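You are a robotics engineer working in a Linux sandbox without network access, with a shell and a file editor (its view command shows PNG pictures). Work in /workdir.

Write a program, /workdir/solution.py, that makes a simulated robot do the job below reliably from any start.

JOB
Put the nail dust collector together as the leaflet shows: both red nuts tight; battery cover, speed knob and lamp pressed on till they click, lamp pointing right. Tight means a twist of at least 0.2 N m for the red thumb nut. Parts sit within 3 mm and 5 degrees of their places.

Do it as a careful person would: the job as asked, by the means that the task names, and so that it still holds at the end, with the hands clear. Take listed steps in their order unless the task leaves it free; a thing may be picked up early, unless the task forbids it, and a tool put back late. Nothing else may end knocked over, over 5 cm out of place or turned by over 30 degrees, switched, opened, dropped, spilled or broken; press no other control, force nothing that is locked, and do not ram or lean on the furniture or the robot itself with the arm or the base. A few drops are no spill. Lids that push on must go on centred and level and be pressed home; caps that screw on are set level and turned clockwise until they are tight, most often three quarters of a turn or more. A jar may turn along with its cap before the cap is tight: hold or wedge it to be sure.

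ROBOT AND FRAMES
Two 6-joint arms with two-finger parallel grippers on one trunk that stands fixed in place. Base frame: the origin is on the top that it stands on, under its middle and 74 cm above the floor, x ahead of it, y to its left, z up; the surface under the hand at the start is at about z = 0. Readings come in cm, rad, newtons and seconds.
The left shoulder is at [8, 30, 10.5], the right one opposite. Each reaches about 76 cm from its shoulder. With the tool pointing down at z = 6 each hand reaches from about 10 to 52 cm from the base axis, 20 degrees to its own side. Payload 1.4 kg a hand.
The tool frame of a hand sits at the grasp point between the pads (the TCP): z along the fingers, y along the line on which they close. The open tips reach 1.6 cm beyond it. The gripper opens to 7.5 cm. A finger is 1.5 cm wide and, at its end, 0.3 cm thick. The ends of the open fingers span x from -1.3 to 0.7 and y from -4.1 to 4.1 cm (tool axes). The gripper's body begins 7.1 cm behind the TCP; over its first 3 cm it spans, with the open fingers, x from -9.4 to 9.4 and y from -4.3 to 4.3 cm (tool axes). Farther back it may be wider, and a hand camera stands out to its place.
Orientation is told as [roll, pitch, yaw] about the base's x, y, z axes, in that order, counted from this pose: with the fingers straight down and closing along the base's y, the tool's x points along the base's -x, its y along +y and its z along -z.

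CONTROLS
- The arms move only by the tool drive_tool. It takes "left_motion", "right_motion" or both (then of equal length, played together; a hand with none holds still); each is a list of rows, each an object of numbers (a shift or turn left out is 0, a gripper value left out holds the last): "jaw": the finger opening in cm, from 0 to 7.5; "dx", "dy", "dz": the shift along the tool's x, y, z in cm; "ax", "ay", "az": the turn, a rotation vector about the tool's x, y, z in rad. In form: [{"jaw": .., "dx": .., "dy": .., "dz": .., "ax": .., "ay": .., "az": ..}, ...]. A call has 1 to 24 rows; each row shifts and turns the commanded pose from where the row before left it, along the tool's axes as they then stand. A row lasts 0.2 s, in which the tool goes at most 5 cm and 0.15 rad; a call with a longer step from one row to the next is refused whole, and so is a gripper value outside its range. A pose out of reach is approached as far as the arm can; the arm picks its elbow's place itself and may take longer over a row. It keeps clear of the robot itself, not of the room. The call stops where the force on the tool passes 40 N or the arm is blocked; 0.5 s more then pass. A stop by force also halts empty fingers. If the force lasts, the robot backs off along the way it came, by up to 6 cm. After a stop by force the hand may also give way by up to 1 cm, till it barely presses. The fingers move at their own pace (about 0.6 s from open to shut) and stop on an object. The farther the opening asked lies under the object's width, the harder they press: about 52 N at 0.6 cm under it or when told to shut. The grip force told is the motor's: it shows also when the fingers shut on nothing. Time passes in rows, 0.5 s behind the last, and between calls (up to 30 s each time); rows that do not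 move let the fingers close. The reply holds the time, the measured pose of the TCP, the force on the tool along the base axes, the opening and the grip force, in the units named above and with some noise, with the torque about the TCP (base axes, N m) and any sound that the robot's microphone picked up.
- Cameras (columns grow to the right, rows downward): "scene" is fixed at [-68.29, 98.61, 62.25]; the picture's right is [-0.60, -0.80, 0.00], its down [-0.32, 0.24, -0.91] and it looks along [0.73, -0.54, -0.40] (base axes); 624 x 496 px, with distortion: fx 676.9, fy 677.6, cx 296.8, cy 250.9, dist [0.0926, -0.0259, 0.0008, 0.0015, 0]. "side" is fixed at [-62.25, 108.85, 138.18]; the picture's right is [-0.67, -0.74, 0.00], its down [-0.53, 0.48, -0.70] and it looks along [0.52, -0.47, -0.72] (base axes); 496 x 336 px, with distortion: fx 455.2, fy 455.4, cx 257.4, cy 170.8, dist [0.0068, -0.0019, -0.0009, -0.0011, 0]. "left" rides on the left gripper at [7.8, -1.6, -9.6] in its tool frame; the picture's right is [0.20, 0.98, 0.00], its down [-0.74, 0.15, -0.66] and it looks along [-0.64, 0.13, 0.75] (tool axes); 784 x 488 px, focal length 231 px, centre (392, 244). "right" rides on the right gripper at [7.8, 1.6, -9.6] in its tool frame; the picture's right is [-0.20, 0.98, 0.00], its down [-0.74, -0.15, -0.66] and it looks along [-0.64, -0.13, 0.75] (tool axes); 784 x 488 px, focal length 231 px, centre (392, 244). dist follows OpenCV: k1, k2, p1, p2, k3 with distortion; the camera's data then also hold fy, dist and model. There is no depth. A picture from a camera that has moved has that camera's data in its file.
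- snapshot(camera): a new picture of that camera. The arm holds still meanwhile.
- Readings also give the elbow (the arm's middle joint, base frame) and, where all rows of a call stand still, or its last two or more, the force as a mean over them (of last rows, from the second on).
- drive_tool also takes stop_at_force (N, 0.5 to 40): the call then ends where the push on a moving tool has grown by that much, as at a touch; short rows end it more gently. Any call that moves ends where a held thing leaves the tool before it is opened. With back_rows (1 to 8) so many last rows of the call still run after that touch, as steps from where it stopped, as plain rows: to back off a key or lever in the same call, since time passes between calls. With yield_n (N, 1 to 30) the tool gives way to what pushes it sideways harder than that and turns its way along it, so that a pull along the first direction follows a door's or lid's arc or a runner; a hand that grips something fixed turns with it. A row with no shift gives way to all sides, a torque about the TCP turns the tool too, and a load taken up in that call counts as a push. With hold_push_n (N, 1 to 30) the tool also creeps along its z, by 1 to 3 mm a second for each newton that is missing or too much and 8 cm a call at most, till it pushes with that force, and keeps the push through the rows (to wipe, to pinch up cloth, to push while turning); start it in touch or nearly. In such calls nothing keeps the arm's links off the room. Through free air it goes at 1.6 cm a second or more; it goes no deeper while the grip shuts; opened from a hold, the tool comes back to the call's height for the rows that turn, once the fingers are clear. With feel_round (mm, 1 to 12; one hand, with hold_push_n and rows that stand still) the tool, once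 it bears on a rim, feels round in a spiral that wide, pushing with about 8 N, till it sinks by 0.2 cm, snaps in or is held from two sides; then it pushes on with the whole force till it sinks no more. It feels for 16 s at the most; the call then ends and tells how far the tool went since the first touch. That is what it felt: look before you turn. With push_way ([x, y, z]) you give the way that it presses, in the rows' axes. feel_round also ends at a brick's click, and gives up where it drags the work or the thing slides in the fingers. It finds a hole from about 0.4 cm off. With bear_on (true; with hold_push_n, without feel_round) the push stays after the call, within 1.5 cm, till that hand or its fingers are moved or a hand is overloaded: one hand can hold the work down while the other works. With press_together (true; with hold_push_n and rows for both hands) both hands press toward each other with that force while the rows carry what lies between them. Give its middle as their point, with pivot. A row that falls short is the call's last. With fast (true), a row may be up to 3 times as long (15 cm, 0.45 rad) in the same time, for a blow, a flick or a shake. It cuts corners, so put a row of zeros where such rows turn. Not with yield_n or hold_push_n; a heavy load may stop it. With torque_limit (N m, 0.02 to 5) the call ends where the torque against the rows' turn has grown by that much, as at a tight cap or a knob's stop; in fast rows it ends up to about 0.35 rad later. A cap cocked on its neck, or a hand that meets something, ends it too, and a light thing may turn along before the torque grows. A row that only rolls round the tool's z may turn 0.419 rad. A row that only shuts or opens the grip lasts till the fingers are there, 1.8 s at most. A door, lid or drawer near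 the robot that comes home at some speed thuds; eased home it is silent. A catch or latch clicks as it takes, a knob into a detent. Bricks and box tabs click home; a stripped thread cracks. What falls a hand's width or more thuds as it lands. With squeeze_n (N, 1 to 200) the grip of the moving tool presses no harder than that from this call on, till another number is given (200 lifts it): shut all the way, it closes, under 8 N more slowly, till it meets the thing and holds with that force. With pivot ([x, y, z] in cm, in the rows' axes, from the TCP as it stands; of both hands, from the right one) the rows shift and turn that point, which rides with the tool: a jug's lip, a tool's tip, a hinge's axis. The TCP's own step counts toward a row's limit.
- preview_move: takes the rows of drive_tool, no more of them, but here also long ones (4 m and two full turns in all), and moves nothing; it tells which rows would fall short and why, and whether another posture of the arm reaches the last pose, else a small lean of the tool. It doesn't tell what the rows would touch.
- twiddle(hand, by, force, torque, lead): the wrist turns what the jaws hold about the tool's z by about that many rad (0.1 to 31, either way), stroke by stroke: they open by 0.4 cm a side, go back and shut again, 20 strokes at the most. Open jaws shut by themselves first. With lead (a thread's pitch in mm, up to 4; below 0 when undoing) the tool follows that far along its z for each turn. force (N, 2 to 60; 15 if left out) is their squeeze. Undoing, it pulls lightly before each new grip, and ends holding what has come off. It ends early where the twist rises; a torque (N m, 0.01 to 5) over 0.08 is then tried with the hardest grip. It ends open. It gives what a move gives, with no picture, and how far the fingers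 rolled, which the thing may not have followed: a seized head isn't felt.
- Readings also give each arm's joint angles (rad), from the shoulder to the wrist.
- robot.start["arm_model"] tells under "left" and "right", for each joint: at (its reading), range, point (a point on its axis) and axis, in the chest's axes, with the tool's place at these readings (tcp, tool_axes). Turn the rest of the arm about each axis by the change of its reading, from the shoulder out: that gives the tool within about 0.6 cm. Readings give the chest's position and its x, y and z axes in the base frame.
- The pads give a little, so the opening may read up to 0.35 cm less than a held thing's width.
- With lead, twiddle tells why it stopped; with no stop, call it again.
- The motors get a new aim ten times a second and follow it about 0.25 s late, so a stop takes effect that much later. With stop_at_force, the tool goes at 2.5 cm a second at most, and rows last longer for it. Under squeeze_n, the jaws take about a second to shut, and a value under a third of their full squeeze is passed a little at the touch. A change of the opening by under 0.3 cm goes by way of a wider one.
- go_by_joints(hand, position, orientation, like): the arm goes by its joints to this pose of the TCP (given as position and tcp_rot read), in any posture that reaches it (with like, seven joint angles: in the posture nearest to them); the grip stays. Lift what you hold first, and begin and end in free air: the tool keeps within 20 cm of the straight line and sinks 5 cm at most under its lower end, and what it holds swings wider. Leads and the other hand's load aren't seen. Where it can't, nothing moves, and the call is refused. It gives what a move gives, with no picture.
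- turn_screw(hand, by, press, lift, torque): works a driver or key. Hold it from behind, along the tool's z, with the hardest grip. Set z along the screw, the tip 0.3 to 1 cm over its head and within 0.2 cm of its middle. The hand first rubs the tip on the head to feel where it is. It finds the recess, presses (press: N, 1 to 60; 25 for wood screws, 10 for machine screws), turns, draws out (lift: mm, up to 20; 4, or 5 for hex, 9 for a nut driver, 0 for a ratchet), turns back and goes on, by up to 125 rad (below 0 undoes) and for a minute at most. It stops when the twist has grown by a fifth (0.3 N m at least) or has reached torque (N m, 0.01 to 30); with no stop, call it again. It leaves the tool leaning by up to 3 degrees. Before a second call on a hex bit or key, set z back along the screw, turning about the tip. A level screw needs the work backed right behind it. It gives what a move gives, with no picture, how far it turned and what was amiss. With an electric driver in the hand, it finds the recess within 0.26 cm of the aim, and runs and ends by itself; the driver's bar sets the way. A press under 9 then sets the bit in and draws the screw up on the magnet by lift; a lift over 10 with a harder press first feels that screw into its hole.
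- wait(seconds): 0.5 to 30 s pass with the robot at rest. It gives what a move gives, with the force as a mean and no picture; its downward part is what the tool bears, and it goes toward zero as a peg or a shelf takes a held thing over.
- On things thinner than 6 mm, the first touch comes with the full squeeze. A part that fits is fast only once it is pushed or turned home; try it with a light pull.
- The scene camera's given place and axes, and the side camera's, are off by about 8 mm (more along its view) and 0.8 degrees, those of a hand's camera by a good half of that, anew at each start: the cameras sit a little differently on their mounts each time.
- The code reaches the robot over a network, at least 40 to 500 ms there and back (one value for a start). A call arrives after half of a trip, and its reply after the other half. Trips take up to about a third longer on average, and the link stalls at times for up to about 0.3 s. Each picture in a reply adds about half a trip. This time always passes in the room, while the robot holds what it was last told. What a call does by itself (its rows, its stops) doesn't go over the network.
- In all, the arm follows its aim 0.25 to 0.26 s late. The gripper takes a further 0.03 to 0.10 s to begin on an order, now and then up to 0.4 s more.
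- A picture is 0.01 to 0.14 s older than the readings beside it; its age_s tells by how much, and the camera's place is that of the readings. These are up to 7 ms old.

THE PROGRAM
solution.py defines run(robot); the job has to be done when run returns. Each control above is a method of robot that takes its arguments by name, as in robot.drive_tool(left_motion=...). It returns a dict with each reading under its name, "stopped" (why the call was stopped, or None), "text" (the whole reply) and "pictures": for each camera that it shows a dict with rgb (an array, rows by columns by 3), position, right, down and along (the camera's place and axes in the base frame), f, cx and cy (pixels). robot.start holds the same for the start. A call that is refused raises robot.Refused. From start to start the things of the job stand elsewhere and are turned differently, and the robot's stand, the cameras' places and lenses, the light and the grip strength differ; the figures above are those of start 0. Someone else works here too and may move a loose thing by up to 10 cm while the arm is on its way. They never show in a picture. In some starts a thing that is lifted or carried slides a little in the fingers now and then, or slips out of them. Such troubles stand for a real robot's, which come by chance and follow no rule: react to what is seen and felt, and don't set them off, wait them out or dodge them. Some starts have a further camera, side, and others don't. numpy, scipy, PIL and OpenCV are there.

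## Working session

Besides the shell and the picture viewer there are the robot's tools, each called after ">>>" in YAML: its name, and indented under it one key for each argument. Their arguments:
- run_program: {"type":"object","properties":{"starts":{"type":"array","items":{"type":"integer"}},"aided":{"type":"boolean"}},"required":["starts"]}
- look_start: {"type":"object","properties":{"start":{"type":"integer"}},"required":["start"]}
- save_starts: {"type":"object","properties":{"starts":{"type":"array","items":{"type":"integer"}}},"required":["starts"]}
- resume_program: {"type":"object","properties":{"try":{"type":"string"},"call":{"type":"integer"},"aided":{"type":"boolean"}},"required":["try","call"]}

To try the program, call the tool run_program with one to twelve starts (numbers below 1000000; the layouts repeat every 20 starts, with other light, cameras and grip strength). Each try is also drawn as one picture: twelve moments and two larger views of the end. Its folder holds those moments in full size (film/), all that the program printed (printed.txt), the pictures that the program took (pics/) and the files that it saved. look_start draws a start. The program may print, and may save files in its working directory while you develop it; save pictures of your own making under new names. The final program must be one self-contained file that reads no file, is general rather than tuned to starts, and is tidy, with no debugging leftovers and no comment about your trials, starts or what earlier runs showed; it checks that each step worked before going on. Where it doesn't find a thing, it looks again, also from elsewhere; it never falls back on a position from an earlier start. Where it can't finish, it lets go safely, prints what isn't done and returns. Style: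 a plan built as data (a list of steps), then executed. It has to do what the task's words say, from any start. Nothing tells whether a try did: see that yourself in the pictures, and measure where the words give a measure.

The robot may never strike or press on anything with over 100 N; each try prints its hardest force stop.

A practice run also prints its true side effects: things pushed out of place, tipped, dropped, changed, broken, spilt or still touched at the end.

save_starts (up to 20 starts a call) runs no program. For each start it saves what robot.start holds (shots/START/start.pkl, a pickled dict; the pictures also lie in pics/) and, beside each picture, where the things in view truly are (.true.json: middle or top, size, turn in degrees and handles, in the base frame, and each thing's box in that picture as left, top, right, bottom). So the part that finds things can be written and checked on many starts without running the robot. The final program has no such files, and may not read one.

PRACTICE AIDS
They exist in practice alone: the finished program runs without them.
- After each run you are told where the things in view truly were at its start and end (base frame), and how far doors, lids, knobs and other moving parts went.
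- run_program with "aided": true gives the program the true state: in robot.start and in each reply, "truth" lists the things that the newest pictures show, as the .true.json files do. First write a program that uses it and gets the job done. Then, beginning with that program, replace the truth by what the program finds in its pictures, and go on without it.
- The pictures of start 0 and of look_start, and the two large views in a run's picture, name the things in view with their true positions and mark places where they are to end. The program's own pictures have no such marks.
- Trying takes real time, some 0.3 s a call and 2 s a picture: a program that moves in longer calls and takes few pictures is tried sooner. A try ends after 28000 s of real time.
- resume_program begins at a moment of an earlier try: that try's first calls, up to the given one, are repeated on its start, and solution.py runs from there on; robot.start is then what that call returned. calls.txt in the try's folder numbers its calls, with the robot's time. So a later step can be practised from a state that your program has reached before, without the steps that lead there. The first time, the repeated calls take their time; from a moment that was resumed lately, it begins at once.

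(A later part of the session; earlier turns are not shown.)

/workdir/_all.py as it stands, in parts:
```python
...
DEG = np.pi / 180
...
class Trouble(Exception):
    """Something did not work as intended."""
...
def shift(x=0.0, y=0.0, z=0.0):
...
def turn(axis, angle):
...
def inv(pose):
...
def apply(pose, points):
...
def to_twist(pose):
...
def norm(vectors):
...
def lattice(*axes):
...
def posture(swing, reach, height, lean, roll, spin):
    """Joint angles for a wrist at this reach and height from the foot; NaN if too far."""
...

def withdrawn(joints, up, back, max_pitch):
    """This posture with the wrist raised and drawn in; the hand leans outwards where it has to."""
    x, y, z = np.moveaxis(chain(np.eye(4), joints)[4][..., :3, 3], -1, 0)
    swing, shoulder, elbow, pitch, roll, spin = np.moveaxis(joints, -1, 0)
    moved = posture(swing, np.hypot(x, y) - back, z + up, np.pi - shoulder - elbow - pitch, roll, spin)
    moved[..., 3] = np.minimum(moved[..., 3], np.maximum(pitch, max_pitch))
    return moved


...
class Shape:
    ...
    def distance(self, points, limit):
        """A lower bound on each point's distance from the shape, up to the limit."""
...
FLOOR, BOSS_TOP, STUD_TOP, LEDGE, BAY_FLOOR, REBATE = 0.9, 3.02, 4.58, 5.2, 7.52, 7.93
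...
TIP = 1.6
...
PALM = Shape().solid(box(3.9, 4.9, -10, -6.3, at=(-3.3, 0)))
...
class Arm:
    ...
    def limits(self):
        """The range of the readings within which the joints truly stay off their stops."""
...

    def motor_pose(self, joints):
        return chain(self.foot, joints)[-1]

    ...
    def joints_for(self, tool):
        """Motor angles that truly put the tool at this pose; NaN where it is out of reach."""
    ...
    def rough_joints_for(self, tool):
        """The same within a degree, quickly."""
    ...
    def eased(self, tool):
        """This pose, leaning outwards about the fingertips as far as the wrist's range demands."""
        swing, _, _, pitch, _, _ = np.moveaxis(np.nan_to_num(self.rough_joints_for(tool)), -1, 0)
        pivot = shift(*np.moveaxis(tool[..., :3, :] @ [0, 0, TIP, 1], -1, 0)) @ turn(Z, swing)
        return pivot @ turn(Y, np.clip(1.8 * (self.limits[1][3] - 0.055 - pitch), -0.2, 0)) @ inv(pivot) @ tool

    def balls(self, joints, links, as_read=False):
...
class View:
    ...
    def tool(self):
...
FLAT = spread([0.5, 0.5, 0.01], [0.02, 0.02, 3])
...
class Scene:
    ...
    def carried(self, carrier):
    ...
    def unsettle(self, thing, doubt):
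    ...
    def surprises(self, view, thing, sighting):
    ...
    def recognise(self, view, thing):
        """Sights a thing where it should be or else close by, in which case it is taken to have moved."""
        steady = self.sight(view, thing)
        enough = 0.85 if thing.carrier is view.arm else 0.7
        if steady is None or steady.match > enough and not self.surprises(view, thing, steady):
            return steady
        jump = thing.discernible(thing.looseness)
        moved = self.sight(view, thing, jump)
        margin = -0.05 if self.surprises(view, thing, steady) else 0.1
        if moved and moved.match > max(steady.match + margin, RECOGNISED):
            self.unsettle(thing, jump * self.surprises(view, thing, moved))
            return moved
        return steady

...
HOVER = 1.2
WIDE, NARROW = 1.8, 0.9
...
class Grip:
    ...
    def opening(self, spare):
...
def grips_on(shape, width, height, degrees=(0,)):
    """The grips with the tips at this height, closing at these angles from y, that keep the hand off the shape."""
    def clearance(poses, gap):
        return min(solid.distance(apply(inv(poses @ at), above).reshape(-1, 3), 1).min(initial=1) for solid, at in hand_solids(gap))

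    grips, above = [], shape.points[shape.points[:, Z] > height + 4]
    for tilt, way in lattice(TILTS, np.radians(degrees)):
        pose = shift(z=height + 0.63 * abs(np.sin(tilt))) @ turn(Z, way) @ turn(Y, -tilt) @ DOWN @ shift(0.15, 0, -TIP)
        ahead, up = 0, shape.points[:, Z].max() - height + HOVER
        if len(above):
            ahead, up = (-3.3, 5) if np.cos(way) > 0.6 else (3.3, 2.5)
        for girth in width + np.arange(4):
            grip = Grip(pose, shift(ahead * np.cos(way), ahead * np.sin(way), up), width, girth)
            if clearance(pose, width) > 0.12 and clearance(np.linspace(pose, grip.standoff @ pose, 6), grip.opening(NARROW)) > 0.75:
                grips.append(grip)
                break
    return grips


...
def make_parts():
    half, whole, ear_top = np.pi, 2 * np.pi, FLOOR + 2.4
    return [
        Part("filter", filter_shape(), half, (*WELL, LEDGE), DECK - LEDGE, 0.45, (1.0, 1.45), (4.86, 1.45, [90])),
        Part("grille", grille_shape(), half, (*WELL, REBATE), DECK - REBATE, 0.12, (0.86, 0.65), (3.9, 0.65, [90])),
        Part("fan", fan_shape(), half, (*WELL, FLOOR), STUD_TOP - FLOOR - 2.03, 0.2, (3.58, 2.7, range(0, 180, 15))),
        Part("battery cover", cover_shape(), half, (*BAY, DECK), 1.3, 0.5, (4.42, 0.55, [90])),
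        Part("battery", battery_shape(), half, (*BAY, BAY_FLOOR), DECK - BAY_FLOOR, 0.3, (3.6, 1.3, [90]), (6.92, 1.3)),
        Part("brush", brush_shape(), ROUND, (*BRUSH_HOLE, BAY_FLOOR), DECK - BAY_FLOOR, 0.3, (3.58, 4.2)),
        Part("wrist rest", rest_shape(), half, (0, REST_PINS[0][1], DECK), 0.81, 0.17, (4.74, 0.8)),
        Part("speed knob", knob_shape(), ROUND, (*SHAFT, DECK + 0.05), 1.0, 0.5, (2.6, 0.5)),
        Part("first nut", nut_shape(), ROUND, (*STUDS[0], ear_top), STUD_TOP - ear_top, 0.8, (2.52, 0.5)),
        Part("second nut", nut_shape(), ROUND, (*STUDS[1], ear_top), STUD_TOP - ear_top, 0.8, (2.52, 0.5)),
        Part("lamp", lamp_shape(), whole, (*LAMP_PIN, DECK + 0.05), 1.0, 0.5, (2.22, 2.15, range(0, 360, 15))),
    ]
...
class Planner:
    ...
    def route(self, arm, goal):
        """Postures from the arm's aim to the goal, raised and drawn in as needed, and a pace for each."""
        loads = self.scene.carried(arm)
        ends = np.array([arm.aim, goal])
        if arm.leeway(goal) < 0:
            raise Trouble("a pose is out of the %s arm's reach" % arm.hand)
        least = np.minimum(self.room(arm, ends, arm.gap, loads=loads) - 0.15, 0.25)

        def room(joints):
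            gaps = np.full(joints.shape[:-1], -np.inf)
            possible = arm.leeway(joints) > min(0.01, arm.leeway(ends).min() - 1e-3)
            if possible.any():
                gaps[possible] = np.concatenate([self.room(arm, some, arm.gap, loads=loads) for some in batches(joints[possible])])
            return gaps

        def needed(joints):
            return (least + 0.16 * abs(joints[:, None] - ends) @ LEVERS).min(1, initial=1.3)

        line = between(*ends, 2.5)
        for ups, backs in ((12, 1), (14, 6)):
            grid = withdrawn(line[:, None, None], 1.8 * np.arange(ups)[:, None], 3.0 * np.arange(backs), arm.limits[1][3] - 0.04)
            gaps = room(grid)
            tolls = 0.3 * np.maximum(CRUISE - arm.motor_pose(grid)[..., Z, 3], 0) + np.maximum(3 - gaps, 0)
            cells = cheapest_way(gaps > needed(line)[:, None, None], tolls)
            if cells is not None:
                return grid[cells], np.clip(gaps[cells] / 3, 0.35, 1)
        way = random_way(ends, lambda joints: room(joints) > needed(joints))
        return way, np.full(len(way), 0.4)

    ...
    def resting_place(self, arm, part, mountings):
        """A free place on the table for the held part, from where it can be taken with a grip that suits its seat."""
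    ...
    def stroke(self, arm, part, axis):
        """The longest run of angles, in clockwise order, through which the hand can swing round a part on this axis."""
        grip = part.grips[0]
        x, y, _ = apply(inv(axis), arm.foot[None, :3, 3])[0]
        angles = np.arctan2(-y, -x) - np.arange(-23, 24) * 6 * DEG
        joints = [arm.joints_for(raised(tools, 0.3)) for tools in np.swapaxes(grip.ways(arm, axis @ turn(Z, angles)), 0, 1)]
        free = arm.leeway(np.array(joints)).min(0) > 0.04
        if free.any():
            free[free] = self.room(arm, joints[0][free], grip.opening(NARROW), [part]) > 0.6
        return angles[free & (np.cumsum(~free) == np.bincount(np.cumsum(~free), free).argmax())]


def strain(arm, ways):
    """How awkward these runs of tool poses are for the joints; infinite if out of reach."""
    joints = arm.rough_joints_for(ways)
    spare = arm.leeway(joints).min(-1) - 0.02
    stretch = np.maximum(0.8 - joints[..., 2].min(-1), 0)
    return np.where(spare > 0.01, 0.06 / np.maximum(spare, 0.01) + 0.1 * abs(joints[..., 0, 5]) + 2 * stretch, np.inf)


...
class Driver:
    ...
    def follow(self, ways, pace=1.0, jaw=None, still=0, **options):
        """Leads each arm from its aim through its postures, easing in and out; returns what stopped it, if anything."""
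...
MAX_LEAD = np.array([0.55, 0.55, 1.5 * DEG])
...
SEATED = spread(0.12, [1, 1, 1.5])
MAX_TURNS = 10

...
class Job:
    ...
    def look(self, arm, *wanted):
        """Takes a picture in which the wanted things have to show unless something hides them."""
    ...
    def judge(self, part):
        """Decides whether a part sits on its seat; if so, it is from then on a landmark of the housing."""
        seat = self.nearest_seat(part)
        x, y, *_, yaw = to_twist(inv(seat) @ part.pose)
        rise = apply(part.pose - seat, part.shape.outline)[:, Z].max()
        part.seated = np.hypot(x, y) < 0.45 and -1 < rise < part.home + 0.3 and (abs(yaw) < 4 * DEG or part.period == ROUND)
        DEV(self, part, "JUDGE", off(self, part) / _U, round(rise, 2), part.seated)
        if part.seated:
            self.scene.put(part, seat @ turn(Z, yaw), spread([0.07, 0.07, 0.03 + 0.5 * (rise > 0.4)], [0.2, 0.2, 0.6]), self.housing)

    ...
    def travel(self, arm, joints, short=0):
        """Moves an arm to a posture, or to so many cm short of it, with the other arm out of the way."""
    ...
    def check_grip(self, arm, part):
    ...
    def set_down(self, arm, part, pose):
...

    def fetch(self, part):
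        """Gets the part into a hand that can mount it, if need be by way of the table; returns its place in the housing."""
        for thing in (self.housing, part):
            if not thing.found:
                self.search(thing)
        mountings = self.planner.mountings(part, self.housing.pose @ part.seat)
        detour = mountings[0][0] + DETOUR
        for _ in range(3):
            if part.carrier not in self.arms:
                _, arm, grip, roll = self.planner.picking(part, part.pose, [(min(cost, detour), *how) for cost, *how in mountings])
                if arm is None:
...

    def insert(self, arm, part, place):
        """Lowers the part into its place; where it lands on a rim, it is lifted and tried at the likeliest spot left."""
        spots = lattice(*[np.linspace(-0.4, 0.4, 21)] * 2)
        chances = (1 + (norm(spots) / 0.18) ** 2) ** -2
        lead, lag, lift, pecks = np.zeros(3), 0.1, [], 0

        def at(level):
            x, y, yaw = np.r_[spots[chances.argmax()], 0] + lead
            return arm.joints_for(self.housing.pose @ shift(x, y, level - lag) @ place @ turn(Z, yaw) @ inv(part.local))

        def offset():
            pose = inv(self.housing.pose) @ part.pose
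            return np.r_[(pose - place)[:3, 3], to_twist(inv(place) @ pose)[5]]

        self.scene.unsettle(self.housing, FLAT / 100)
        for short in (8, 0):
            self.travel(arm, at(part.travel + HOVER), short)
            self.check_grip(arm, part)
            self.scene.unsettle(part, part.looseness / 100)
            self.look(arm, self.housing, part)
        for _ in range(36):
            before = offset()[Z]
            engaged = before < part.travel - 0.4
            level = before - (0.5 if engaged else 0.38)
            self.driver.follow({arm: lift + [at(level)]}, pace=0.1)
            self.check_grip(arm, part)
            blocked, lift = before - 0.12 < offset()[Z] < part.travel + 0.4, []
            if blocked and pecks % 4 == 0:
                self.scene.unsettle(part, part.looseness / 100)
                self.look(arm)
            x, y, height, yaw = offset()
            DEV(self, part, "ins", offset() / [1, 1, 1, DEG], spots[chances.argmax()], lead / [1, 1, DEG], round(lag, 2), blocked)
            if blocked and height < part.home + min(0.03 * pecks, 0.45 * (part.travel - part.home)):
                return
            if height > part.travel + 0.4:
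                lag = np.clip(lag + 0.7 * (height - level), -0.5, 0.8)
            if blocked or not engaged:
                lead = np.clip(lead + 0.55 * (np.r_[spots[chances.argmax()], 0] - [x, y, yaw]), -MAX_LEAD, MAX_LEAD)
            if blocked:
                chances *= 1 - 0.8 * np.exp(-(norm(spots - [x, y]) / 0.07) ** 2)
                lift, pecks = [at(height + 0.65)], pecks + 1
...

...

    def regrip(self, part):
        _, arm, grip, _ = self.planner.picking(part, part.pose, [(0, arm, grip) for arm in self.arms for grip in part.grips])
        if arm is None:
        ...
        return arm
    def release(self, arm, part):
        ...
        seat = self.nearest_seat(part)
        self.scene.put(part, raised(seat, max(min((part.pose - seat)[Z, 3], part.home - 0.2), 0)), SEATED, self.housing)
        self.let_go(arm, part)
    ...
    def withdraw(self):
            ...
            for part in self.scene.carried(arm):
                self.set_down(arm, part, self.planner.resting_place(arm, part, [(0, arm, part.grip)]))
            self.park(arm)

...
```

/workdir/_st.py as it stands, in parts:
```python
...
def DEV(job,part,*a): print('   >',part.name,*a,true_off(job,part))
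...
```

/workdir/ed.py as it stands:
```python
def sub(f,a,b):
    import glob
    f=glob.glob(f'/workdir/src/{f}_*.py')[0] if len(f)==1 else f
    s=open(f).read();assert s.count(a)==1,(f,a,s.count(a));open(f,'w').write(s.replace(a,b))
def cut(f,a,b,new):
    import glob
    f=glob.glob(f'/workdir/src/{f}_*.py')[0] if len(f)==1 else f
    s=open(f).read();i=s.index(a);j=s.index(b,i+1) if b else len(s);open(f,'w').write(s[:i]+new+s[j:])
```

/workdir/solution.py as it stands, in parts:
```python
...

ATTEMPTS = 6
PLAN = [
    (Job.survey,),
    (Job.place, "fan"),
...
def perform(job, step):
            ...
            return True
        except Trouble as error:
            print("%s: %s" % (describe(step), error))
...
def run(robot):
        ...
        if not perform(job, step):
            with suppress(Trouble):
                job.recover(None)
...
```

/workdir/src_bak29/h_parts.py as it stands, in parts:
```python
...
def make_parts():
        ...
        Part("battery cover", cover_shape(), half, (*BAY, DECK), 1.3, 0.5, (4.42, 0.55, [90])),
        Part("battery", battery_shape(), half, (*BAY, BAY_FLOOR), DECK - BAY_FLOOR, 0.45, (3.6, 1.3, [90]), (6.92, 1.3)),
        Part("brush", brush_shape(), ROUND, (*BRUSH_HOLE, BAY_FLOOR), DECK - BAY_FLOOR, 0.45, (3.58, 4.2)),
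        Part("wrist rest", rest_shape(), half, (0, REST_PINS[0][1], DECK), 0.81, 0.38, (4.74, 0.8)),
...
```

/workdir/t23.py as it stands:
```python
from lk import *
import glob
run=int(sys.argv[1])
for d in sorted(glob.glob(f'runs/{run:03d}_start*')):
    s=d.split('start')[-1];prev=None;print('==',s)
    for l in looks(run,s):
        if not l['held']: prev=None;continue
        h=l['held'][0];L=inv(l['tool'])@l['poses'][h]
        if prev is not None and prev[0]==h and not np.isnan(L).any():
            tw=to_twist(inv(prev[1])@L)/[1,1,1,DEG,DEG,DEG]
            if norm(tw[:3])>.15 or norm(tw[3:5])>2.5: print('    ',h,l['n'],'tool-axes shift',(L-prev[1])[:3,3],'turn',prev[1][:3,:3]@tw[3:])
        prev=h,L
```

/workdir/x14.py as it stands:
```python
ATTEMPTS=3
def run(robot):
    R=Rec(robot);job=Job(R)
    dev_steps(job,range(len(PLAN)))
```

```bash
cd /workdir && cp src_bak30/*.py src/ && cat > e1.py <<'E'
from ed import *
# wrist pitch margin near full stretch
sub('b','''def withdrawn(joints, up, back, max_pitch):''','''def stretch(joints):
    """How near the arm is to straight, where a small shift of the tool turns the joints far."""
    return np.maximum(0.8 - joints[..., 2], 0)


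def withdrawn(joints, up, back, top_pitch):''')
sub('b','np.maximum(pitch, max_pitch))','np.maximum(pitch, top_pitch(moved)))')
sub('d','''    def motor_pose(self, joints):''','''    def top_pitch(self, joints):
        """The greatest pitch of the wrist at which the arm is sure to follow in such a posture."""
        return self.limits[1][3] - 0.04 - 0.25 * stretch(joints)

    def motor_pose(self, joints):''')
sub('d','''        swing, _, _, pitch, _, _ = np.moveaxis(np.nan_to_num(self.rough_joints_for(tool)), -1, 0)
        pivot = shift(*np.moveaxis(tool[..., :3, :] @ [0, 0, TIP, 1], -1, 0)) @ turn(Z, swing)
        return pivot @ turn(Y, np.clip(1.8 * (self.limits[1][3] - 0.055 - pitch), -0.2, 0)) @ inv(pivot) @ tool
''','''        joints = np.nan_to_num(self.rough_joints_for(tool))
        pivot = shift(*np.moveaxis(tool[..., :3, :] @ [0, 0, TIP, 1], -1, 0)) @ turn(Z, joints[..., 0])
        lean = np.clip(1.8 * (joints[..., 3] + 0.015 - self.top_pitch(joints)), 0, 0.2)
        return pivot @ turn(Y, -lean) @ inv(pivot) @ tool
''')
sub('i','arm.limits[1][3] - 0.04)','arm.top_pitch)')
sub('i','''    stretch = np.maximum(0.8 - joints[..., 2].min(-1), 0)
    return np.where(spare > 0.01, 0.06 / np.maximum(spare, 0.01) + 0.1 * abs(joints[..., 0, 5]) + 2 * stretch, np.inf)
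''','''    extremes = (2 * stretch(joints) + 40 * np.maximum(joints[..., 3] - arm.top_pitch(joints), 0)).max(-1)
    return np.where(spare > 0.01, 0.06 / np.maximum(spare, 0.01) + 0.1 * abs(joints[..., 0, 5]) + extremes, np.inf)
''')
# palm off the part
sub('h','''        ahead, up = 0, shape.points''','''        if PALM.distance(apply(inv(pose), shape.points), 1).min() < 0.4:
            continue
        ahead, up = 0, shape.points''')
sub('j','> 2.5:','> 3.2:')
sub('i','grip.opening(NARROW), [part]) > 0.6','grip.opening(NARROW), self.scene.carried(part.carrier)) > 0.6')
sub('f','''        margin = -0.05 if self.surprises(view, thing, steady) else 0.1
''','''        margin = 0.3 if isinstance(thing.carrier, Thing) else -0.05 if self.surprises(view, thing, steady) else 0.1
''')
for a,b in [('LEDGE, 0.45,','LEDGE, 0.55,'),('REBATE, 0.12,','REBATE, 0.26,'),('2.03, 0.2,','2.03, 0.28,'),('1.3, 0.5,','1.3, 0.6,'),('BAY_FLOOR, 0.3, (3.6','BAY_FLOOR, 0.45, (3.6'),('BAY_FLOOR, 0.3, (3.58','BAY_FLOOR, 0.45, (3.58'),('0.81, 0.17,','0.81, 0.35,'),('1.0, 0.5, (2.6','1.0, 0.6, (2.6'),('1.0, 0.5, (2.22','1.0, 0.6, (2.22'),('[0], ear_top), STUD_TOP - ear_top, 0.8,','[0], ear_top), STUD_TOP - ear_top, 0.88,'),('[1], ear_top), STUD_TOP - ear_top, 0.8,','[1], ear_top), STUD_TOP - ear_top, 0.88,')]: sub('h',a,b)
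sub('k','rise < part.home + 0.3 and','rise < part.home + 0.17 and')
sub('k','part.home - 0.2), 0))','part.home - 0.28), 0))')
cut('k','    def insert(self','    def regrip(','''    def insert(self, arm, part, place):
        """Lowers the part into its place, trying the likeliest spot left whenever it lands on a rim; tells whether it is in."""
        spots = lattice(*[np.linspace(-0.4, 0.4, 21)] * 2) - 0.04 * (place @ inv(part.local))[:2, X]
        chances = (1 + (norm(spots - spots.mean(0)) / 0.18) ** 2) ** -2
        lead, lag, lift, pecks = np.zeros(3), 0.1, [], 0

        def at(level):
            x, y, yaw = np.r_[spots[chances.argmax()], 0] + lead
            return arm.joints_for(self.housing.pose @ shift(x, y, level - lag) @ place @ turn(Z, yaw) @ inv(part.local))

        def offset():
            pose = inv(self.housing.pose) @ part.pose
            return np.r_[(pose - place)[:3, 3], to_twist(inv(place) @ pose)[5]]

        self.scene.unsettle(self.housing, FLAT / 100)
        for short in (8, 0):
            self.travel(arm, at(part.travel + HOVER), short)
            self.check_grip(arm, part)
            self.scene.unsettle(part, part.looseness / 100)
            self.look(arm, self.housing, part)
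        for _ in range(2 * MAX_PECKS):
            before, spot = offset()[Z], spots[chances.argmax()]
            engaged = before < part.travel - 0.4
            level = before - (0.5 if engaged else 0.38)
            self.driver.follow({arm: lift + [at(level)]}, pace=0.1)
            self.check_grip(arm, part)
            blocked, lift = before - 0.12 < offset()[Z] < part.travel + 0.4, []
            if blocked and pecks % 4 == 0:
                self.scene.unsettle(part, part.looseness / 100)
                self.look(arm)
            x, y, height, yaw = offset()
            DEV(self, part, "ins", offset() / [1, 1, 1, DEG], spot, lead / [1, 1, DEG], round(lag, 2), blocked)
            if blocked and height < part.home - max(0.14 - 0.02 * pecks, 0):
                return True
            if blocked and pecks == MAX_PECKS:
                return engaged and height < 2 * part.home
            if height > part.travel + 0.4:
                lag = np.clip(lag + 0.7 * (height - level), -0.5, 0.8)
            if blocked or not engaged:
                lead = np.clip(lead + 0.55 * (np.r_[spot, 0] - [x, y, yaw]), -MAX_LEAD, MAX_LEAD)
            if blocked:
                for tried, weight in (((x, y), 0.8), (spot, 0.25)):
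                    chances *= 1 - weight * np.exp(-(norm(spots - tried) / 0.07) ** 2)
                lift, pecks = [at(height + 0.65)], pecks + 1
        return False

    def mount(self, part):
        """Fetches the part and puts it in; if it does not go in, it is laid down to be gripped anew."""
        place = self.fetch(part)
        if not self.insert(part.carrier, part, place):
            self.put_aside(part.carrier, part)
            raise Trouble("the %s does not go in" % part.name)
        return part.carrier

''')
sub('k','''    def fetch(self, part):''','''    def put_aside(self, arm, part):
        self.set_down(arm, part, self.planner.resting_place(arm, part, [(0, arm, part.grip)]))

    def fetch(self, part):''')
sub('k','''                self.set_down(arm, part, self.planner.resting_place(arm, part, [(0, arm, part.grip)]))
            self.park''','''                self.put_aside(arm, part)
            self.park''')
sub('k','MAX_TURNS = 10','MAX_TURNS, MAX_PECKS = 10, 30')
E
python e1.py; cat all7.sh; cat t7.py | head -40
```

```text
export OMP_NUM_THREADS=1 OPENBLAS_NUM_THREADS=1
python t7.py 0 1 2 3 4 5 6 7 8 9 > /tmp/a.txt 2>&1 &
sleep 1; python t7.py 10 11 12 13 14 15 16 17 18 19 > /tmp/b.txt 2>&1; wait; cat /tmp/a.txt /tmp/b.txt
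from dev import *
def world(st):
    S=pickle.load(open(f'shots/{st}/start.pkl','rb'));it=[]
    for f in glob.glob(f'shots/{st}/pics/*.true.json'): it+=json.load(open(f))['things']
    arms=[Arm(h,S) for h in SIDES];parts=make_parts();H=Thing('housing',housing_shape());Lf=Thing('leaflet',leaflet_shape());sc=Scene(arms,[H,Lf]+parts);tr=truths(it)
    if st==0: tr.append(('knob',shift(30.1,5.4)))
    if st in(10,13,19): tr.append(('leaflet',shift(60,-22)@turn(Z,-np.pi/2)))
    for k,P in tr: sc.put([t for t in sc.things if t.name.split()[-1]==k and t.local is None][0],P,FLAT)
    for a in arms: a.joints=a.aim=a.parked
    if os.environ.get('ERR'):
        E=pickle.load(open('errs.pkl','rb'));g=np.random.default_rng([st,int(os.environ['ERR'])])
        for a in arms: a.errors=E[g.integers(len(E))]
        print('  zero',[a.errors[3:6]/DEG for a in arms])
    return sc,arms,H,parts
ORDER=['fan','first nut','second nut','filter','grille','battery','battery cover','speed knob','wrist rest','lamp','brush']
if __name__=='__main__':
  for st in map(int,sys.argv[1:]):
    sc,arms,H,parts=world(st);pl=Planner(sc);out=[];t=time.time();parts={p.name:p for p in parts}
    def go(a,T):
        j=a.joints_for(T)
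        for o in arms:
            if o is not a and o.aim is not o.parked: pl.route(o,o.parked);o.aim=o.joints=o.parked
        pl.route(a,j);a.joints=a.aim=j
    def jump(a,T): a.joints=a.aim=a.joints_for(T);assert a.leeway(a.joints)>0,'jump'
    for n in ORDER:
        p=parts[n];seat=H.pose@p.seat;txt=n.split()[-1][:3]+' '
        try:
            M=pl.mountings(p,seat);best=M[0][0];O=[(min(c,best+DETOUR),a,g) for c,a,g in M]
            for k in range(3):
                c,a,g,r=pl.picking(p,p.pose,O);assert a,'nopick %.1f'%best;txt+=f"{a.hand[0]}{g.tilt/DEG:.0f}"+(f"/{r/DEG:.0f}" if r else '')+'L'*(g.width!=p.grips[0].width)+(f"w{np.arctan2(-g.pose[0,1],g.pose[1,1])/DEG:.0f}" if n=='lamp' else '')+(f"({c:.0f})" if c>6.5 else '')
                W=g.ways(a,p.pose,r);a.gap=g.opening(WIDE);go(a,W[1]);jump(a,W[0]);a.gap=g.width;jump(a,a.eased(raised(a.pose,2)));sc.put(p,a.pose@inv(g.pose),FLAT,a);p.grip=g
                c,P=pl.placing(a,p,seat@p.twins,g)
                if c<best+DETOUR+1: break
                P=pl.resting_place(a,p,M);go(a,raised(P,HOVER)@g.pose);sc.put(p,P,FLAT);a.gap=g.opening(NARROW);jump(a,g.ways(a,P)[1]);txt+='~'
            else: raise Trouble('loop')
            go(a,raised(P,p.travel+HOVER)@g.pose);jump(a,P@g.pose);txt+=f" {c:.1f}"
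            sc.put(p,P,FLAT,H);a.gap=g.opening(NARROW);jump(a,g.ways(a,P)[1])
            if 'nut' in n: txt+=f" S{max(len(pl.stroke(a,p,seat)) for a in arms)*6-6}"
            if n[-4:] in('lamp','over','knob'): c,a,g,r=pl.picking(p,P,[(6*g.tilt,a,g) for _,a,g in M]);txt+=f" P{g.tilt/DEG:.0f}" if a else ' NOPRESS'
        except (Trouble,AssertionError) as e:
```

```bash
cd /workdir && sed -n 40,50p t7.py; nproc; (ERR=3 timeout 560 bash all7.sh > /tmp/o3.txt 2>&1); grep -c . /tmp/o3.txt; grep -v zero /tmp/o3.txt | grep -oE "^[0-9]+|[a-z]{3} [^|]*(!!|FAIL|NOPRESS|\([0-9]{2,}\))[^|]*" | tr '\n' ' '
```

```text
        except (Trouble,AssertionError) as e:
            txt+=' !!'+str(e).upper();sc.put(p,seat,FLAT,H)
            for a in arms: a.joints=a.aim=a.parked
        out.append(txt)
    print(st,round(time.time()-t),'|'.join(out),flush=True)
2
40
0 1 2 3 4 nut r32/-21(12)~l0 0.9 S198 5 6 7 8 9 10 11 12 13 14 15 16 17 18 19 
```

```bash
cd /workdir && for d in runs/0[123]*_start*; do [ -f $d/printed.txt ] && awk -v d=${d#runs/} '/=== STEP/{st=$4" "$5" "$6} /^  #/{if(/left the tool/){print d, st, substr(p,1,52), "->", substr($0,1,52), substr($0,index($0,"stopped in row"),18), (/thud/?"thud":"")}; p=$0}' $d/printed.txt; done | sed -E 's/ +/ /g'; python t23.py 30 2>&1 | tail -n 20
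```

```text
028_start40 place filter cpu #405 t736.0 l [ 19.18 56.97 5.07] F [-0.1, -0.1 -> #407 t738.3 l [ 23.98 51.63 15.77] F [2.8, 3.2, stopped in row 7 ( 
028_start41 place battery cpu #468 t1019.1 l [16.25 -2.98 4.77] F [-1.0, 0.8, - -> #470 t1022.5 l [24.49 -0.25 15.20] F [-2.6, -3.0, stopped in row 7 ( 
028_start47 place filter cpu #408 t815.7 l [ 8.60 46.56 4.74] F [0.4, -0.9, -> #410 t818.1 l [ 8.44 47.28 10.91] F [0.6, 1.5, stopped in row 6 ( 
028_start51 tighten first nut #211 t416.2 l [34.15 -2.03 6.08] F [-1.4, -0.1, 1 -> #212 t420.0 l [33.70 -3.99 6.36] F [-2.6, 2.5, 0. stopped in row 16 
030_start56 place wrist rest #455 t794.2 l [21.33 -2.53 3.97] F [-0.6, 1.4, -2 -> #457 t797.0 l [27.43 -0.23 15.09] F [-1.2, 0.4, -0 stopped in row 8 ( 
030_start59 place fan cpu #53 t103.4 r [ 19.18 -49.16 5.90] F [0.8, 0.2, - -> #55 t106.8 r [ 30.59 -36.93 15.87] F [1.1, -0.3, stopped in row 9 ( thud
030_start64 place fan cpu #53 t112.4 l [ 12.35 -11.84 6.66] F [-0.6, 1.9, -> #55 t116.5 l [23.93 -6.27 14.68] F [-1.6, 5.2, -1. stopped in row 11 
     wrist rest 644 tool-axes shift [-0.15  0.08 -0.07] turn [ 0.58  0.85 -0.09]
     wrist rest 648 tool-axes shift [-0.25 -0.05  0.47] turn [-8.13 -1.75  2.47]
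     wrist rest 650 tool-axes shift [ 0.10 -0.15  0.01] turn [ 2.49 -0.22 -0.92]
== 56
     battery cover 378 tool-axes shift [ 0.09 -0.08  0.50] turn [ 1.78 -1.66  0.61]
== 57
== 58
== 59
== 60
     speed knob 569 tool-axes shift [-0.15 -0.06  0.16] turn [-0.66 -0.80 -0.00]
     wrist rest 602 tool-axes shift [ 0.18 -0.01  0.37] turn [ 0.27 -0.04  0.22]
     wrist rest 623 tool-axes shift [ 0.18  0.06  0.92] turn [-0.64  0.06  0.06]
== 62
     filter 414 tool-axes shift [ 0.09 -0.01  0.15] turn [ 0.08  0.05 -0.21]
     wrist rest 571 tool-axes shift [-0.07  0.10  0.05] turn [-2.81 -0.14 -0.07]
== 64
     second nut 263 tool-axes shift [ 0.11  0.04 -0.10] turn [-0.26  0.07 -0.14]
     battery 614 tool-axes shift [-0.05  0.09  0.27] turn [-1.63 -2.83 -1.42]
== 67
     filter 381 tool-axes shift [-1.04  0.06  0.06] turn [ -1.42 -26.93  -0.60]
```

```bash
cd /workdir && cat > e1.py <<'E'
from ed import *
sub('l','ATTEMPTS = 6\n','ATTEMPTS = 6\nMISHAPS = (Trouble, ValueError, LookupError, ArithmeticError, cv2.error)\n')
sub('l','except Trouble as error','except MISHAPS as error')
sub('l','suppress(Trouble)','suppress(*MISHAPS)')
E
python e1.py; sed -i 's/^ATTEMPTS=3$//' x14.py
cat > build.py <<'E'
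import glob,re,sys
src='\n\n\n'.join(open(f).read().strip('\n') for f in sorted(glob.glob('/workdir/src/*.py')))+'\n'
src=''.join(l for l in src.splitlines(True) if not re.match(r'\s*(DEV\(|self\.last = )',l))
open(sys.argv[1],'w').write(src);compile(src,'s','exec')
E
python build.py final.py; python -m pyflakes final.py 2>&1 | head; awk 'length>130' final.py | wc -l; cat src/*.py dev_rec.py x14.py > solution.py; python t30.py 30 2>&1 | cut -c1-200 | head -30
```

```text
python3.13: No module named pyflakes
7
50 3 |-0.07 0.1 (7) |-0.03 0.09 (0) |0.03 0.05 (8) |-0.04 0.13 (4) |0.0 0.12 (8) |-0.01 0.07 (2) |-0.06 0.03 (4) |0.0 0.08 (5) |-0.04 0.07 (-1) |-0.05 0.09 (3) |0.0 0.09 (6) |-0.03 0.04 (6) |-0.02 0.0
50 5 |-0.03 0.0 (6) |0.02 0.04 (5) |0.02 0.06 (6) |-0.06 0.06 (7) |-0.05 0.04 (7) |-0.09 0.05 (9) |0.06 0.09 (5) |-0.03 0.13 (1) |-0.02 0.06 (5) |-0.01 0.07 (3) |-0.03 0.12 (4) |0.01 0.04 (1) |-0.03 0
53 3 |0.01 0.09 (2) |-0.01 0.09 (9) |-0.08 0.06 (6) |-0.03 0.08 (6) |-0.03 0.08 (9) |-0.02 0.14 (3) |0.01 0.04 (9) |0.0 0.03 (9) |-0.08 0.08 (4) |-0.05 0.1 (5) |0.01 0.07 (4) |-0.04 0.05 (7) |-0.03 0.
53 5 |0.08 0.12 (9) |-0.05 0.08 (8) |0.01 0.06 (3) |-0.07 0.07 (7) |0.0 0.09 (9) |-0.05 0.08 (9) |0.01 0.03 (6) |-0.02 0.08 (9) |-0.03 0.08 (2) |-0.03 0.07 (6) |-0.05 0.07 (5) |0.03 0.09 (9) |-0.02 0.
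54 3 |-0.04 0.08 (5) |0.03 0.06 (6) |-0.03 0.05 (7) |-0.02 0.06 (2) |-0.08 0.1 (-3) |-0.01 0.07 (4) |-0.03 0.07 (3) |-0.04 0.04 (8) |-0.02 0.07 (3) |0.01 0.06 (7) |0.04 0.08 (19) |-0.07 0.21 0.26 0.33
54 5 |0.0 0.04 (8) |0.04 0.08 (6) |0.04 0.05 (7) |0.0 0.08 (1) |-0.04 0.06 (3) |-0.04 0.06 (12) |0.0 0.1 (9) |0.1 0.04 (4) |0.01 0.1 (11) |0.03 0.05 (3) |0.01 0.06 (10) |-0.08 0.05 (10) |-0.02 0.12 (1
55 3 |-0.06 0.04 (-1) |-0.05 0.07 (6) |-0.04 0.09 (6) |-0.05 0.07 (5) |-0.03 0.09 (10) |-0.08 0.06 (3) |-0.06 0.03 (6) |-0.06 0.08 (9) |-0.05 0.05 (5) |-0.02 0.09 (-3) |0.0 0.07 (9) |0.02 0.09 (4) |0.
55 5 |-0.02 0.09 (5) |-0.02 -0.01 (7) |-0.03 0.08 (6) |0.0 0.1 (6) |-0.02 0.1 (8) |-0.03 0.04 (1) |-0.02 0.08 (7) |-0.02 0.06 (7) |-0.06 0.07 (4) |0.0 0.0 (6) |-0.01 0.11 (8) |-0.04 0.06 (22) |0.02 0.
56 3 |-0.02 0.06 (2) |-0.02 0.07 (7) |0.01 0.08 (4) |0.01 0.03 (3) |0.03 0.03 (9) |-0.05 0.04 (7) |-0.03 0.06 (8) |-0.03 0.06 (6) |0.04 0.05 (10) |0.0 0.07 (6) |-0.01 0.09 (5) |0.0 0.06 (8) |-0.03 0.0
56 5 
57 3 |-0.06 0.04 (4) |-0.04 0.05 (8) |-0.01 0.09 (9) |-0.02 0.08 (9) |0.0 0.09 (7) |-0.04 0.09 (9) |-0.07 0.08 (5) |-0.11 0.08 (9) |0.0 0.09 (1) |-0.03 0.06 (9) |0.01 0.03 (7) |-0.05 0.1 (7) |-0.03 0.
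57 5 |0.0 0.08 (8) |-0.01 0.11 (6) |-0.04 0.08 (9) |-0.02 0.11 (6) |-0.02 0.05 (9) |-0.08 0.07 (7) |-0.01 0.1 (8) |0.0 0.09 (7) |-0.05 0.1 (4) |-0.02 0.04 (4) |-0.05 0.08 (1) |-0.03 0.11 (2) |-0.06 0.
58 3 |-0.02 0.08 (0) |0.01 0.1 (7) |-0.04 0.07 (6) |-0.02 0.09 (7) |-0.01 0.09 (7) |0.01 0.07 (8) |-0.06 0.06 (7) |-0.01 0.0 (7) |-0.06 0.05 (3) |-0.01 0.1 (5) |-0.03 0.08 (9) |0.05 0.07 (6) |-0.04 0.
58 5 |-0.01 0.09 (4) |0.03 0.07 (6) |-0.02 0.04 (-1) |-0.03 0.07 (5) |-0.05 0.1 (11) |-0.02 0.06 (8) |-0.03 0.12 (14) |-0.03 0.06 (7) |0.0 0.02 (10) |0.05 0.07 (6) |-0.05 0.05 (5) |0.0 0.02 (12) |0.03
59 3 |-0.04 0.09 (8) |-0.02 0.08 (6) |-0.03 0.1 (7) |0.01 0.1 (8) |-0.02 0.09 (6) |-0.03 0.09 (5) |-0.02 0.07 (6) |-0.03 0.07 (4) |-0.07 0.06 (8) |-0.08 -0.01 (7) |-0.05 0.03 (9) |-0.05 0.08 (7) |-0.0
59 5 |0.03 0.1 (9) |-0.03 0.08 (6) |0.0 0.12 (5) |-0.01 0.1 (6) |-0.01 0.07 (1) |-0.01 0.08 (7) |-0.01 0.09 (6) |-0.02 0.09 (-1) |-0.02 0.11 (11) |-0.02 0.11 (8) |0.02 0.08 (6) |-0.04 0.04 (11) |0.02 
60 3 |0.02 0.1 (2) |-0.01 0.07 (12) |-0.1 0.05 (8) |-0.03 0.05 (7) |0.01 0.08 (3) |-0.03 0.08 (7) |-0.04 0.03 (4) |-0.04 0.04 (4) |-0.01 0.09 (6) |0.0 0.05 (5) |-0.02 0.07 (3) |-0.07 0.12 (4) |0.02 0.
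60 5 |-0.06 0.07 (3) |-0.04 0.08 (8) |-0.07 0.06 (4) |0.0 0.08 (7) |-0.07 0.03 (3) |-0.01 0.1 (5) |-0.05 0.02 (6) |-0.05 0.06 (5) |-0.01 0.08 (8) |0.0 0.08 (9) |-0.09 0.06 (6) |-0.08 0.03 (4) |-0.07 0
62 3 |0.03 0.06 (0) |0.01 0.09 (1) |-0.03 0.04 (6) |0.0 0.1 (6) |-0.01 0.06 (7) |-0.03 0.05 (4) |0.02 0.06 (3) |0.02 0.08 (6) |-0.01 0.09 (1) |0.0 0.08 (10) |0.01 0.09 (5) |0.01 0.07 (7) |0.03 0.09 (1
62 5 |-0.05 0.09 (5) |-0.02 0.07 (10) |-0.01 0.03 (6) |-0.02 0.08 (6) |-0.02 0.06 (5) |-0.03 0.09 (4) |-0.02 0.07 (9) |0.01 0.05 (8) |-0.02 0.07 (6) |-0.04 0.09 (6) |0.01 0.06 (9) |-0.01 0.02 (6) |-0.
64 3 |-0.03 0.08 (8) |0.0 0.07 (8) |-0.07 0.09 (5) |-0.01 0.11 (3) |-0.06 0.08 (4) |-0.03 0.08 (3) |-0.02 0.09 (9) |-0.07 0.08 (3) |-0.01 0.07 (10) |0.03 0.1 (9) |0.02 0.14 (13) |0.05 0.15 0.22 0.36 0
64 5 |0.01 0.07 (7) |-0.05 0.09 (8) |-0.05 0.08 (5) |-0.07 0.05 (2) |-0.06 0.06 (-3) |-0.04 0.07 (5) |-0.02 0.07 (4) |0.0 0.08 (5) |0.0 0.08 (9) |-0.05 0.09 (3) |-0.04 0.07 (7) |-0.01 0.05 (8) |-0.04 
67 3 |0.01 0.05 (5) |-0.07 0.08 (5) |-0.02 0.1 (6) |0.05 0.09 (2) |-0.02 0.07 (5) |0.05 0.09 (5) |0.0 0.08 (3) |-0.01 0.07 (7) |0.03 0.06 (9) |0.03 0.05 (6) |0.06 0.08 (6) |-0.02 0.11 (4) |0.03 0.09 (
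67 5 |-0.06 0.11 (4) |-0.02 0.11 (9) |-0.05 0.11 (7) |0.04 0.04 (10) |0.0 0.05 (8) |-0.04 0.08 (5) |0.05 0.06 (5) |-0.07 0.08 (4) |-0.01 0.08 (2) |-0.01 0.09 (6) |0.0 0.07 (6) |-0.06 0.03 (2) |0.01 0.
```

```bash
cd /workdir && ls && wc -l src/*.py && cat x14.py dev_rec.py && cat src/*.py dev_rec.py x14.py | diff - solution.py && echo same
```

```text
_all.py
_st.py
all7.sh
build.py
cl.py
cmdlog.pkl
crop.py
dev.py
dev_rec.py
e1.py
e2.py
e3.py
ed.py
errs.pkl
f1.py
f2.py
final.py
fitd.py
ins.sh
jr.py
jr2.py
jr3.py
jr4.py
lk.py
mont.py
off.py
old
p.sh
pics
runs
seated.pkl
seated30.pkl
shots
solution.py
src
src_bak29
src_bak30
st.py
start0
t1.py
t10.py
t11.py
t12.py
t13.py
t14.py
t15.py
t16.py
t17.py
t18.py
t19.py
t2.py
t20.py
t21.py
t22.py
t23.py
t24.py
t25.py
t26.py
t27.py
t28.py
t29.py
t3.py
t30.py
t31.py
t32.py
t33.py
t34.py
t35.py
t36.py
t37.py
t38.py
t39.py
t4.py
t40.py
t41.py
t42.py
t5.py
t6.py
t7.py
t8.py
t9.py
tr.sh
v
x1.py
x10.py
x11.py
x12.py
x13.py
x14.py
x15.py
x2.py
x3.py
x4.py
x5.py
x6.py
x7.py
x8.py
x9.py
x_survey.py
xl.py
   98 src/a_geometry.py
   63 src/b_kinematics.py
  215 src/c_shapes.py
  166 src/d_arm.py
  205 src/e_vision.py
  198 src/f_scene.py
   78 src/g_finder.py
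   85 src/h_parts.py
  197 src/i_planner.py
   99 src/j_driver.py
  397 src/k_job.py
   56 src/l_plan.py
 1857 total

def run(robot):
    R=Rec(robot);job=Job(R)
    dev_steps(job,range(len(PLAN)))


import pickle as _pk, time as _tm, traceback as _tb, os as _os, sys as _sys, types as _ty
cv2.setNumThreads(1)
np.set_printoptions(precision=2,suppress=True,linewidth=220,floatmode='fixed',sign=' ')
_U=np.array([1,1,1,DEG,DEG,DEG])
class _P(_pk.Pickler):
    def persistent_id(s,o):
        if isinstance(o,Rec): return 'robot'
        if isinstance(o,(type,_ty.FunctionType)) and o.__module__==Rec.__module__ and globals().get(o.__name__) is o: return o.__name__
class _L(_pk.Unpickler):
    def persistent_load(s,k): return s.robot if k=='robot' else globals()[k]
def save_state(job,name):
    with open(name+'.pkl','wb') as f: _P(f).dump(job)
    print('STATE',name,'call',job.driver.robot.n)
def load_state(path,robot):
    l=_L(open(path,'rb'));l.robot=robot;job=l.load()
    for t in job.scene.things: t.__dict__.setdefault('found',t.local is not None);t.__dict__.setdefault('seated',t.carrier is job.housing)
    job.__dict__.setdefault('pressed',set());job.driver.__dict__.setdefault('clicks',[])
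    for a in job.arms: a.note(robot.start)
    if not robot.start.get('pictures') or len(robot.start['pictures'])<2: robot.start=dict(robot.start,pictures=_pk.load(open('/workdir/shots/0/start.pkl','rb'))['pictures'])
    for p in make_parts():
        q=job.parts[p.name];q.__dict__={**p.__dict__,**{k:v for k,v in q.__dict__.items() if k in('local','carrier','grip','seated','found')}}
    for a in job.arms: a.__dict__.setdefault('parked',posture(SIDES[a.hand]*.9,22,27,.2,0,0))
    job.housing.shape=housing_shape()
    for a in job.arms: a.__dict__.setdefault('blocked',np.zeros((0,6)))
    return job
class Rec:
    """dev wrapper: records calls"""
    def __init__(s,robot): s._r=robot; s.start=robot.start; s.Refused=robot.Refused; s.n=0; s.truth=None; s.f=open('log.pkl','wb'); _pk.dump(s.start,s.f)
    def __getattr__(s,name):
        if name.startswith('_'): raise AttributeError(name)
        def f(**k):
            s.n+=1
            try: o=getattr(s._r,name)(**k)
            except s.Refused as e: _pk.dump((name,k,str(e)),s.f); print('REFUSED',e); raise
            _pk.dump((name,k,o if s.n<42 else {a:b for a,b in o.items() if a!='pictures'}),s.f);s.f.flush();s.truth=o.get('truth') or s.truth
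            if name!='snapshot':
                h=k.get('hand') or ('left' if 'left_motion' in k else 'right')
                std=('_position:','_tcp_rot:','_force:','_ft_torque:','_finger_gap:','_joint angles:','_elbow:','chest ','joints allow')
                extra=[l for l in o['text'].split('\n') if not l.startswith('t:') and not any(x in l for x in std)]
                print(f"  #{s.n} t{o['t']} {h[0]}",np.array(o[h+'_position']),'F',o[h+'_force'],o[h+'_ft_torque'],'g',o[h+'_finger_gap'],o[h+'_gripper_force'],{a:b for a,b in k.items() if 'motion' not in a} or '',o['stopped'] or '',extra or '')
            return o
        return f
_look=Job.look
def _dev_look(s,arm,*a,**k):
    before={t:t.pose for t in s.scene.known()}
    pic=s.driver.picture
    keep=[]
    s.driver.picture=lambda arm:(keep.append(pic(arm)),keep[-1])[1]
    err=None
    try: r=_look(s,arm,*a,**k)
    except Trouble as e: err=e
    finally: del s.driver.picture
    n=s.driver.robot.n;v=keep[-1]
    print(f' look #{n}','nudge',v.nudge/_U,'|'.join(f" {t.name.split()[-1]} {x.match:.2f}/{x.tint:.2f}/{x.length:.0f}"+(str(to_twist(inv(before[t])@t.pose)/_U) if t in before and t.local is not None and (t.carrier is arm or norm((before[t]-t.pose)[:3,3])>.05) else '') for t,x in s.scene.last.items() if x))
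    with open('looks.pkl','ab') as f: _pk.dump(dict(n=n,f=v.focal,balls=v.balls,hand=arm.hand,camera=v.camera,tool=v.tool,joints=v.joints,play=v.play,gap=arm.gap,poses={t.name:t.pose for t in s.scene.known()},held=[t.name for t in s.scene.known() if t.carrier is arm],jpg=cv2.imencode('.png',v.rgb[:,:,::-1])[1],truth=s.driver.robot.truth),f)
    if err: raise err
    return r
Job.look=_dev_look
def true_rel(job,name):
    T=job.driver.robot.truth or []
    print('  TRUE',[(t['name'],t['centre'],t['yaw'],t['tilt'],t['foot_top_z'],{k:v for k,v in t.items() if k not in('name','centre','yaw','tilt','foot_top_z','size','box')} or '') for t in T if name.split()[-1] in t['name'] or 'housing' in t['name']])
def off(job,part):
    rel=inv(job.housing.pose@part.seat)@part.pose@part.twins
    tw=to_twist(rel);return tw[norm(tw[:,3:]).argmin()]
def true_off(job,part):
    T=job.driver.robot.truth or []
    key={'battery':'battery pack'}.get(part.name,part.name.split()[-1])
    H=[t for t in T if 'housing' in t['name']];P=[t for t in T if key in t['name']]
    if not P or part.local is None or not hasattr(part,'seat'): return ''
    p=min(P,key=lambda t:norm(np.array(t['centre'])-part.pose[:3,3]))
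    if not H: return f"{p['centre']} tilt {p['tilt']}"
    h=H[0];d=turn(Z,-h['yaw']*DEG)[:2,:2]@(np.array(p['centre'])-h['centre'])[:2]-part.seat[:2,3]-[1.66*(key=='lamp'),0]
    return f"T{d} z{p['foot_top_z'][0]-part.seat[2,3]:.2f} yaw{wrap(p['yaw']-h['yaw'],360):.0f} tilt{p['tilt']}"
def DEV(job,part,*a): print('   >',part.name,*a,true_off(job,part))
def dev_steps(job,ks,stop=False):
    res=[]
    for k in ks:
        print('=== STEP',k,describe(PLAN[k]),'cpu',round(_tm.process_time()));save_state(job,f's{k}')
        try: ok=perform(job,PLAN[k])
        except Exception as e: _tb.print_exc(file=_sys.stdout);ok=False
        if not ok:
            res.append(describe(PLAN[k]));print('=== FAILED',k);save_state(job,f'fail{k}')
            if stop: break
            try: job.recover(None);job.withdraw()
            except Exception as e: _tb.print_exc(file=_sys.stdout);break
    save_state(job,'end');print(' '*2500);print('FAILED' if res else 'ALL OK',res)
same
```

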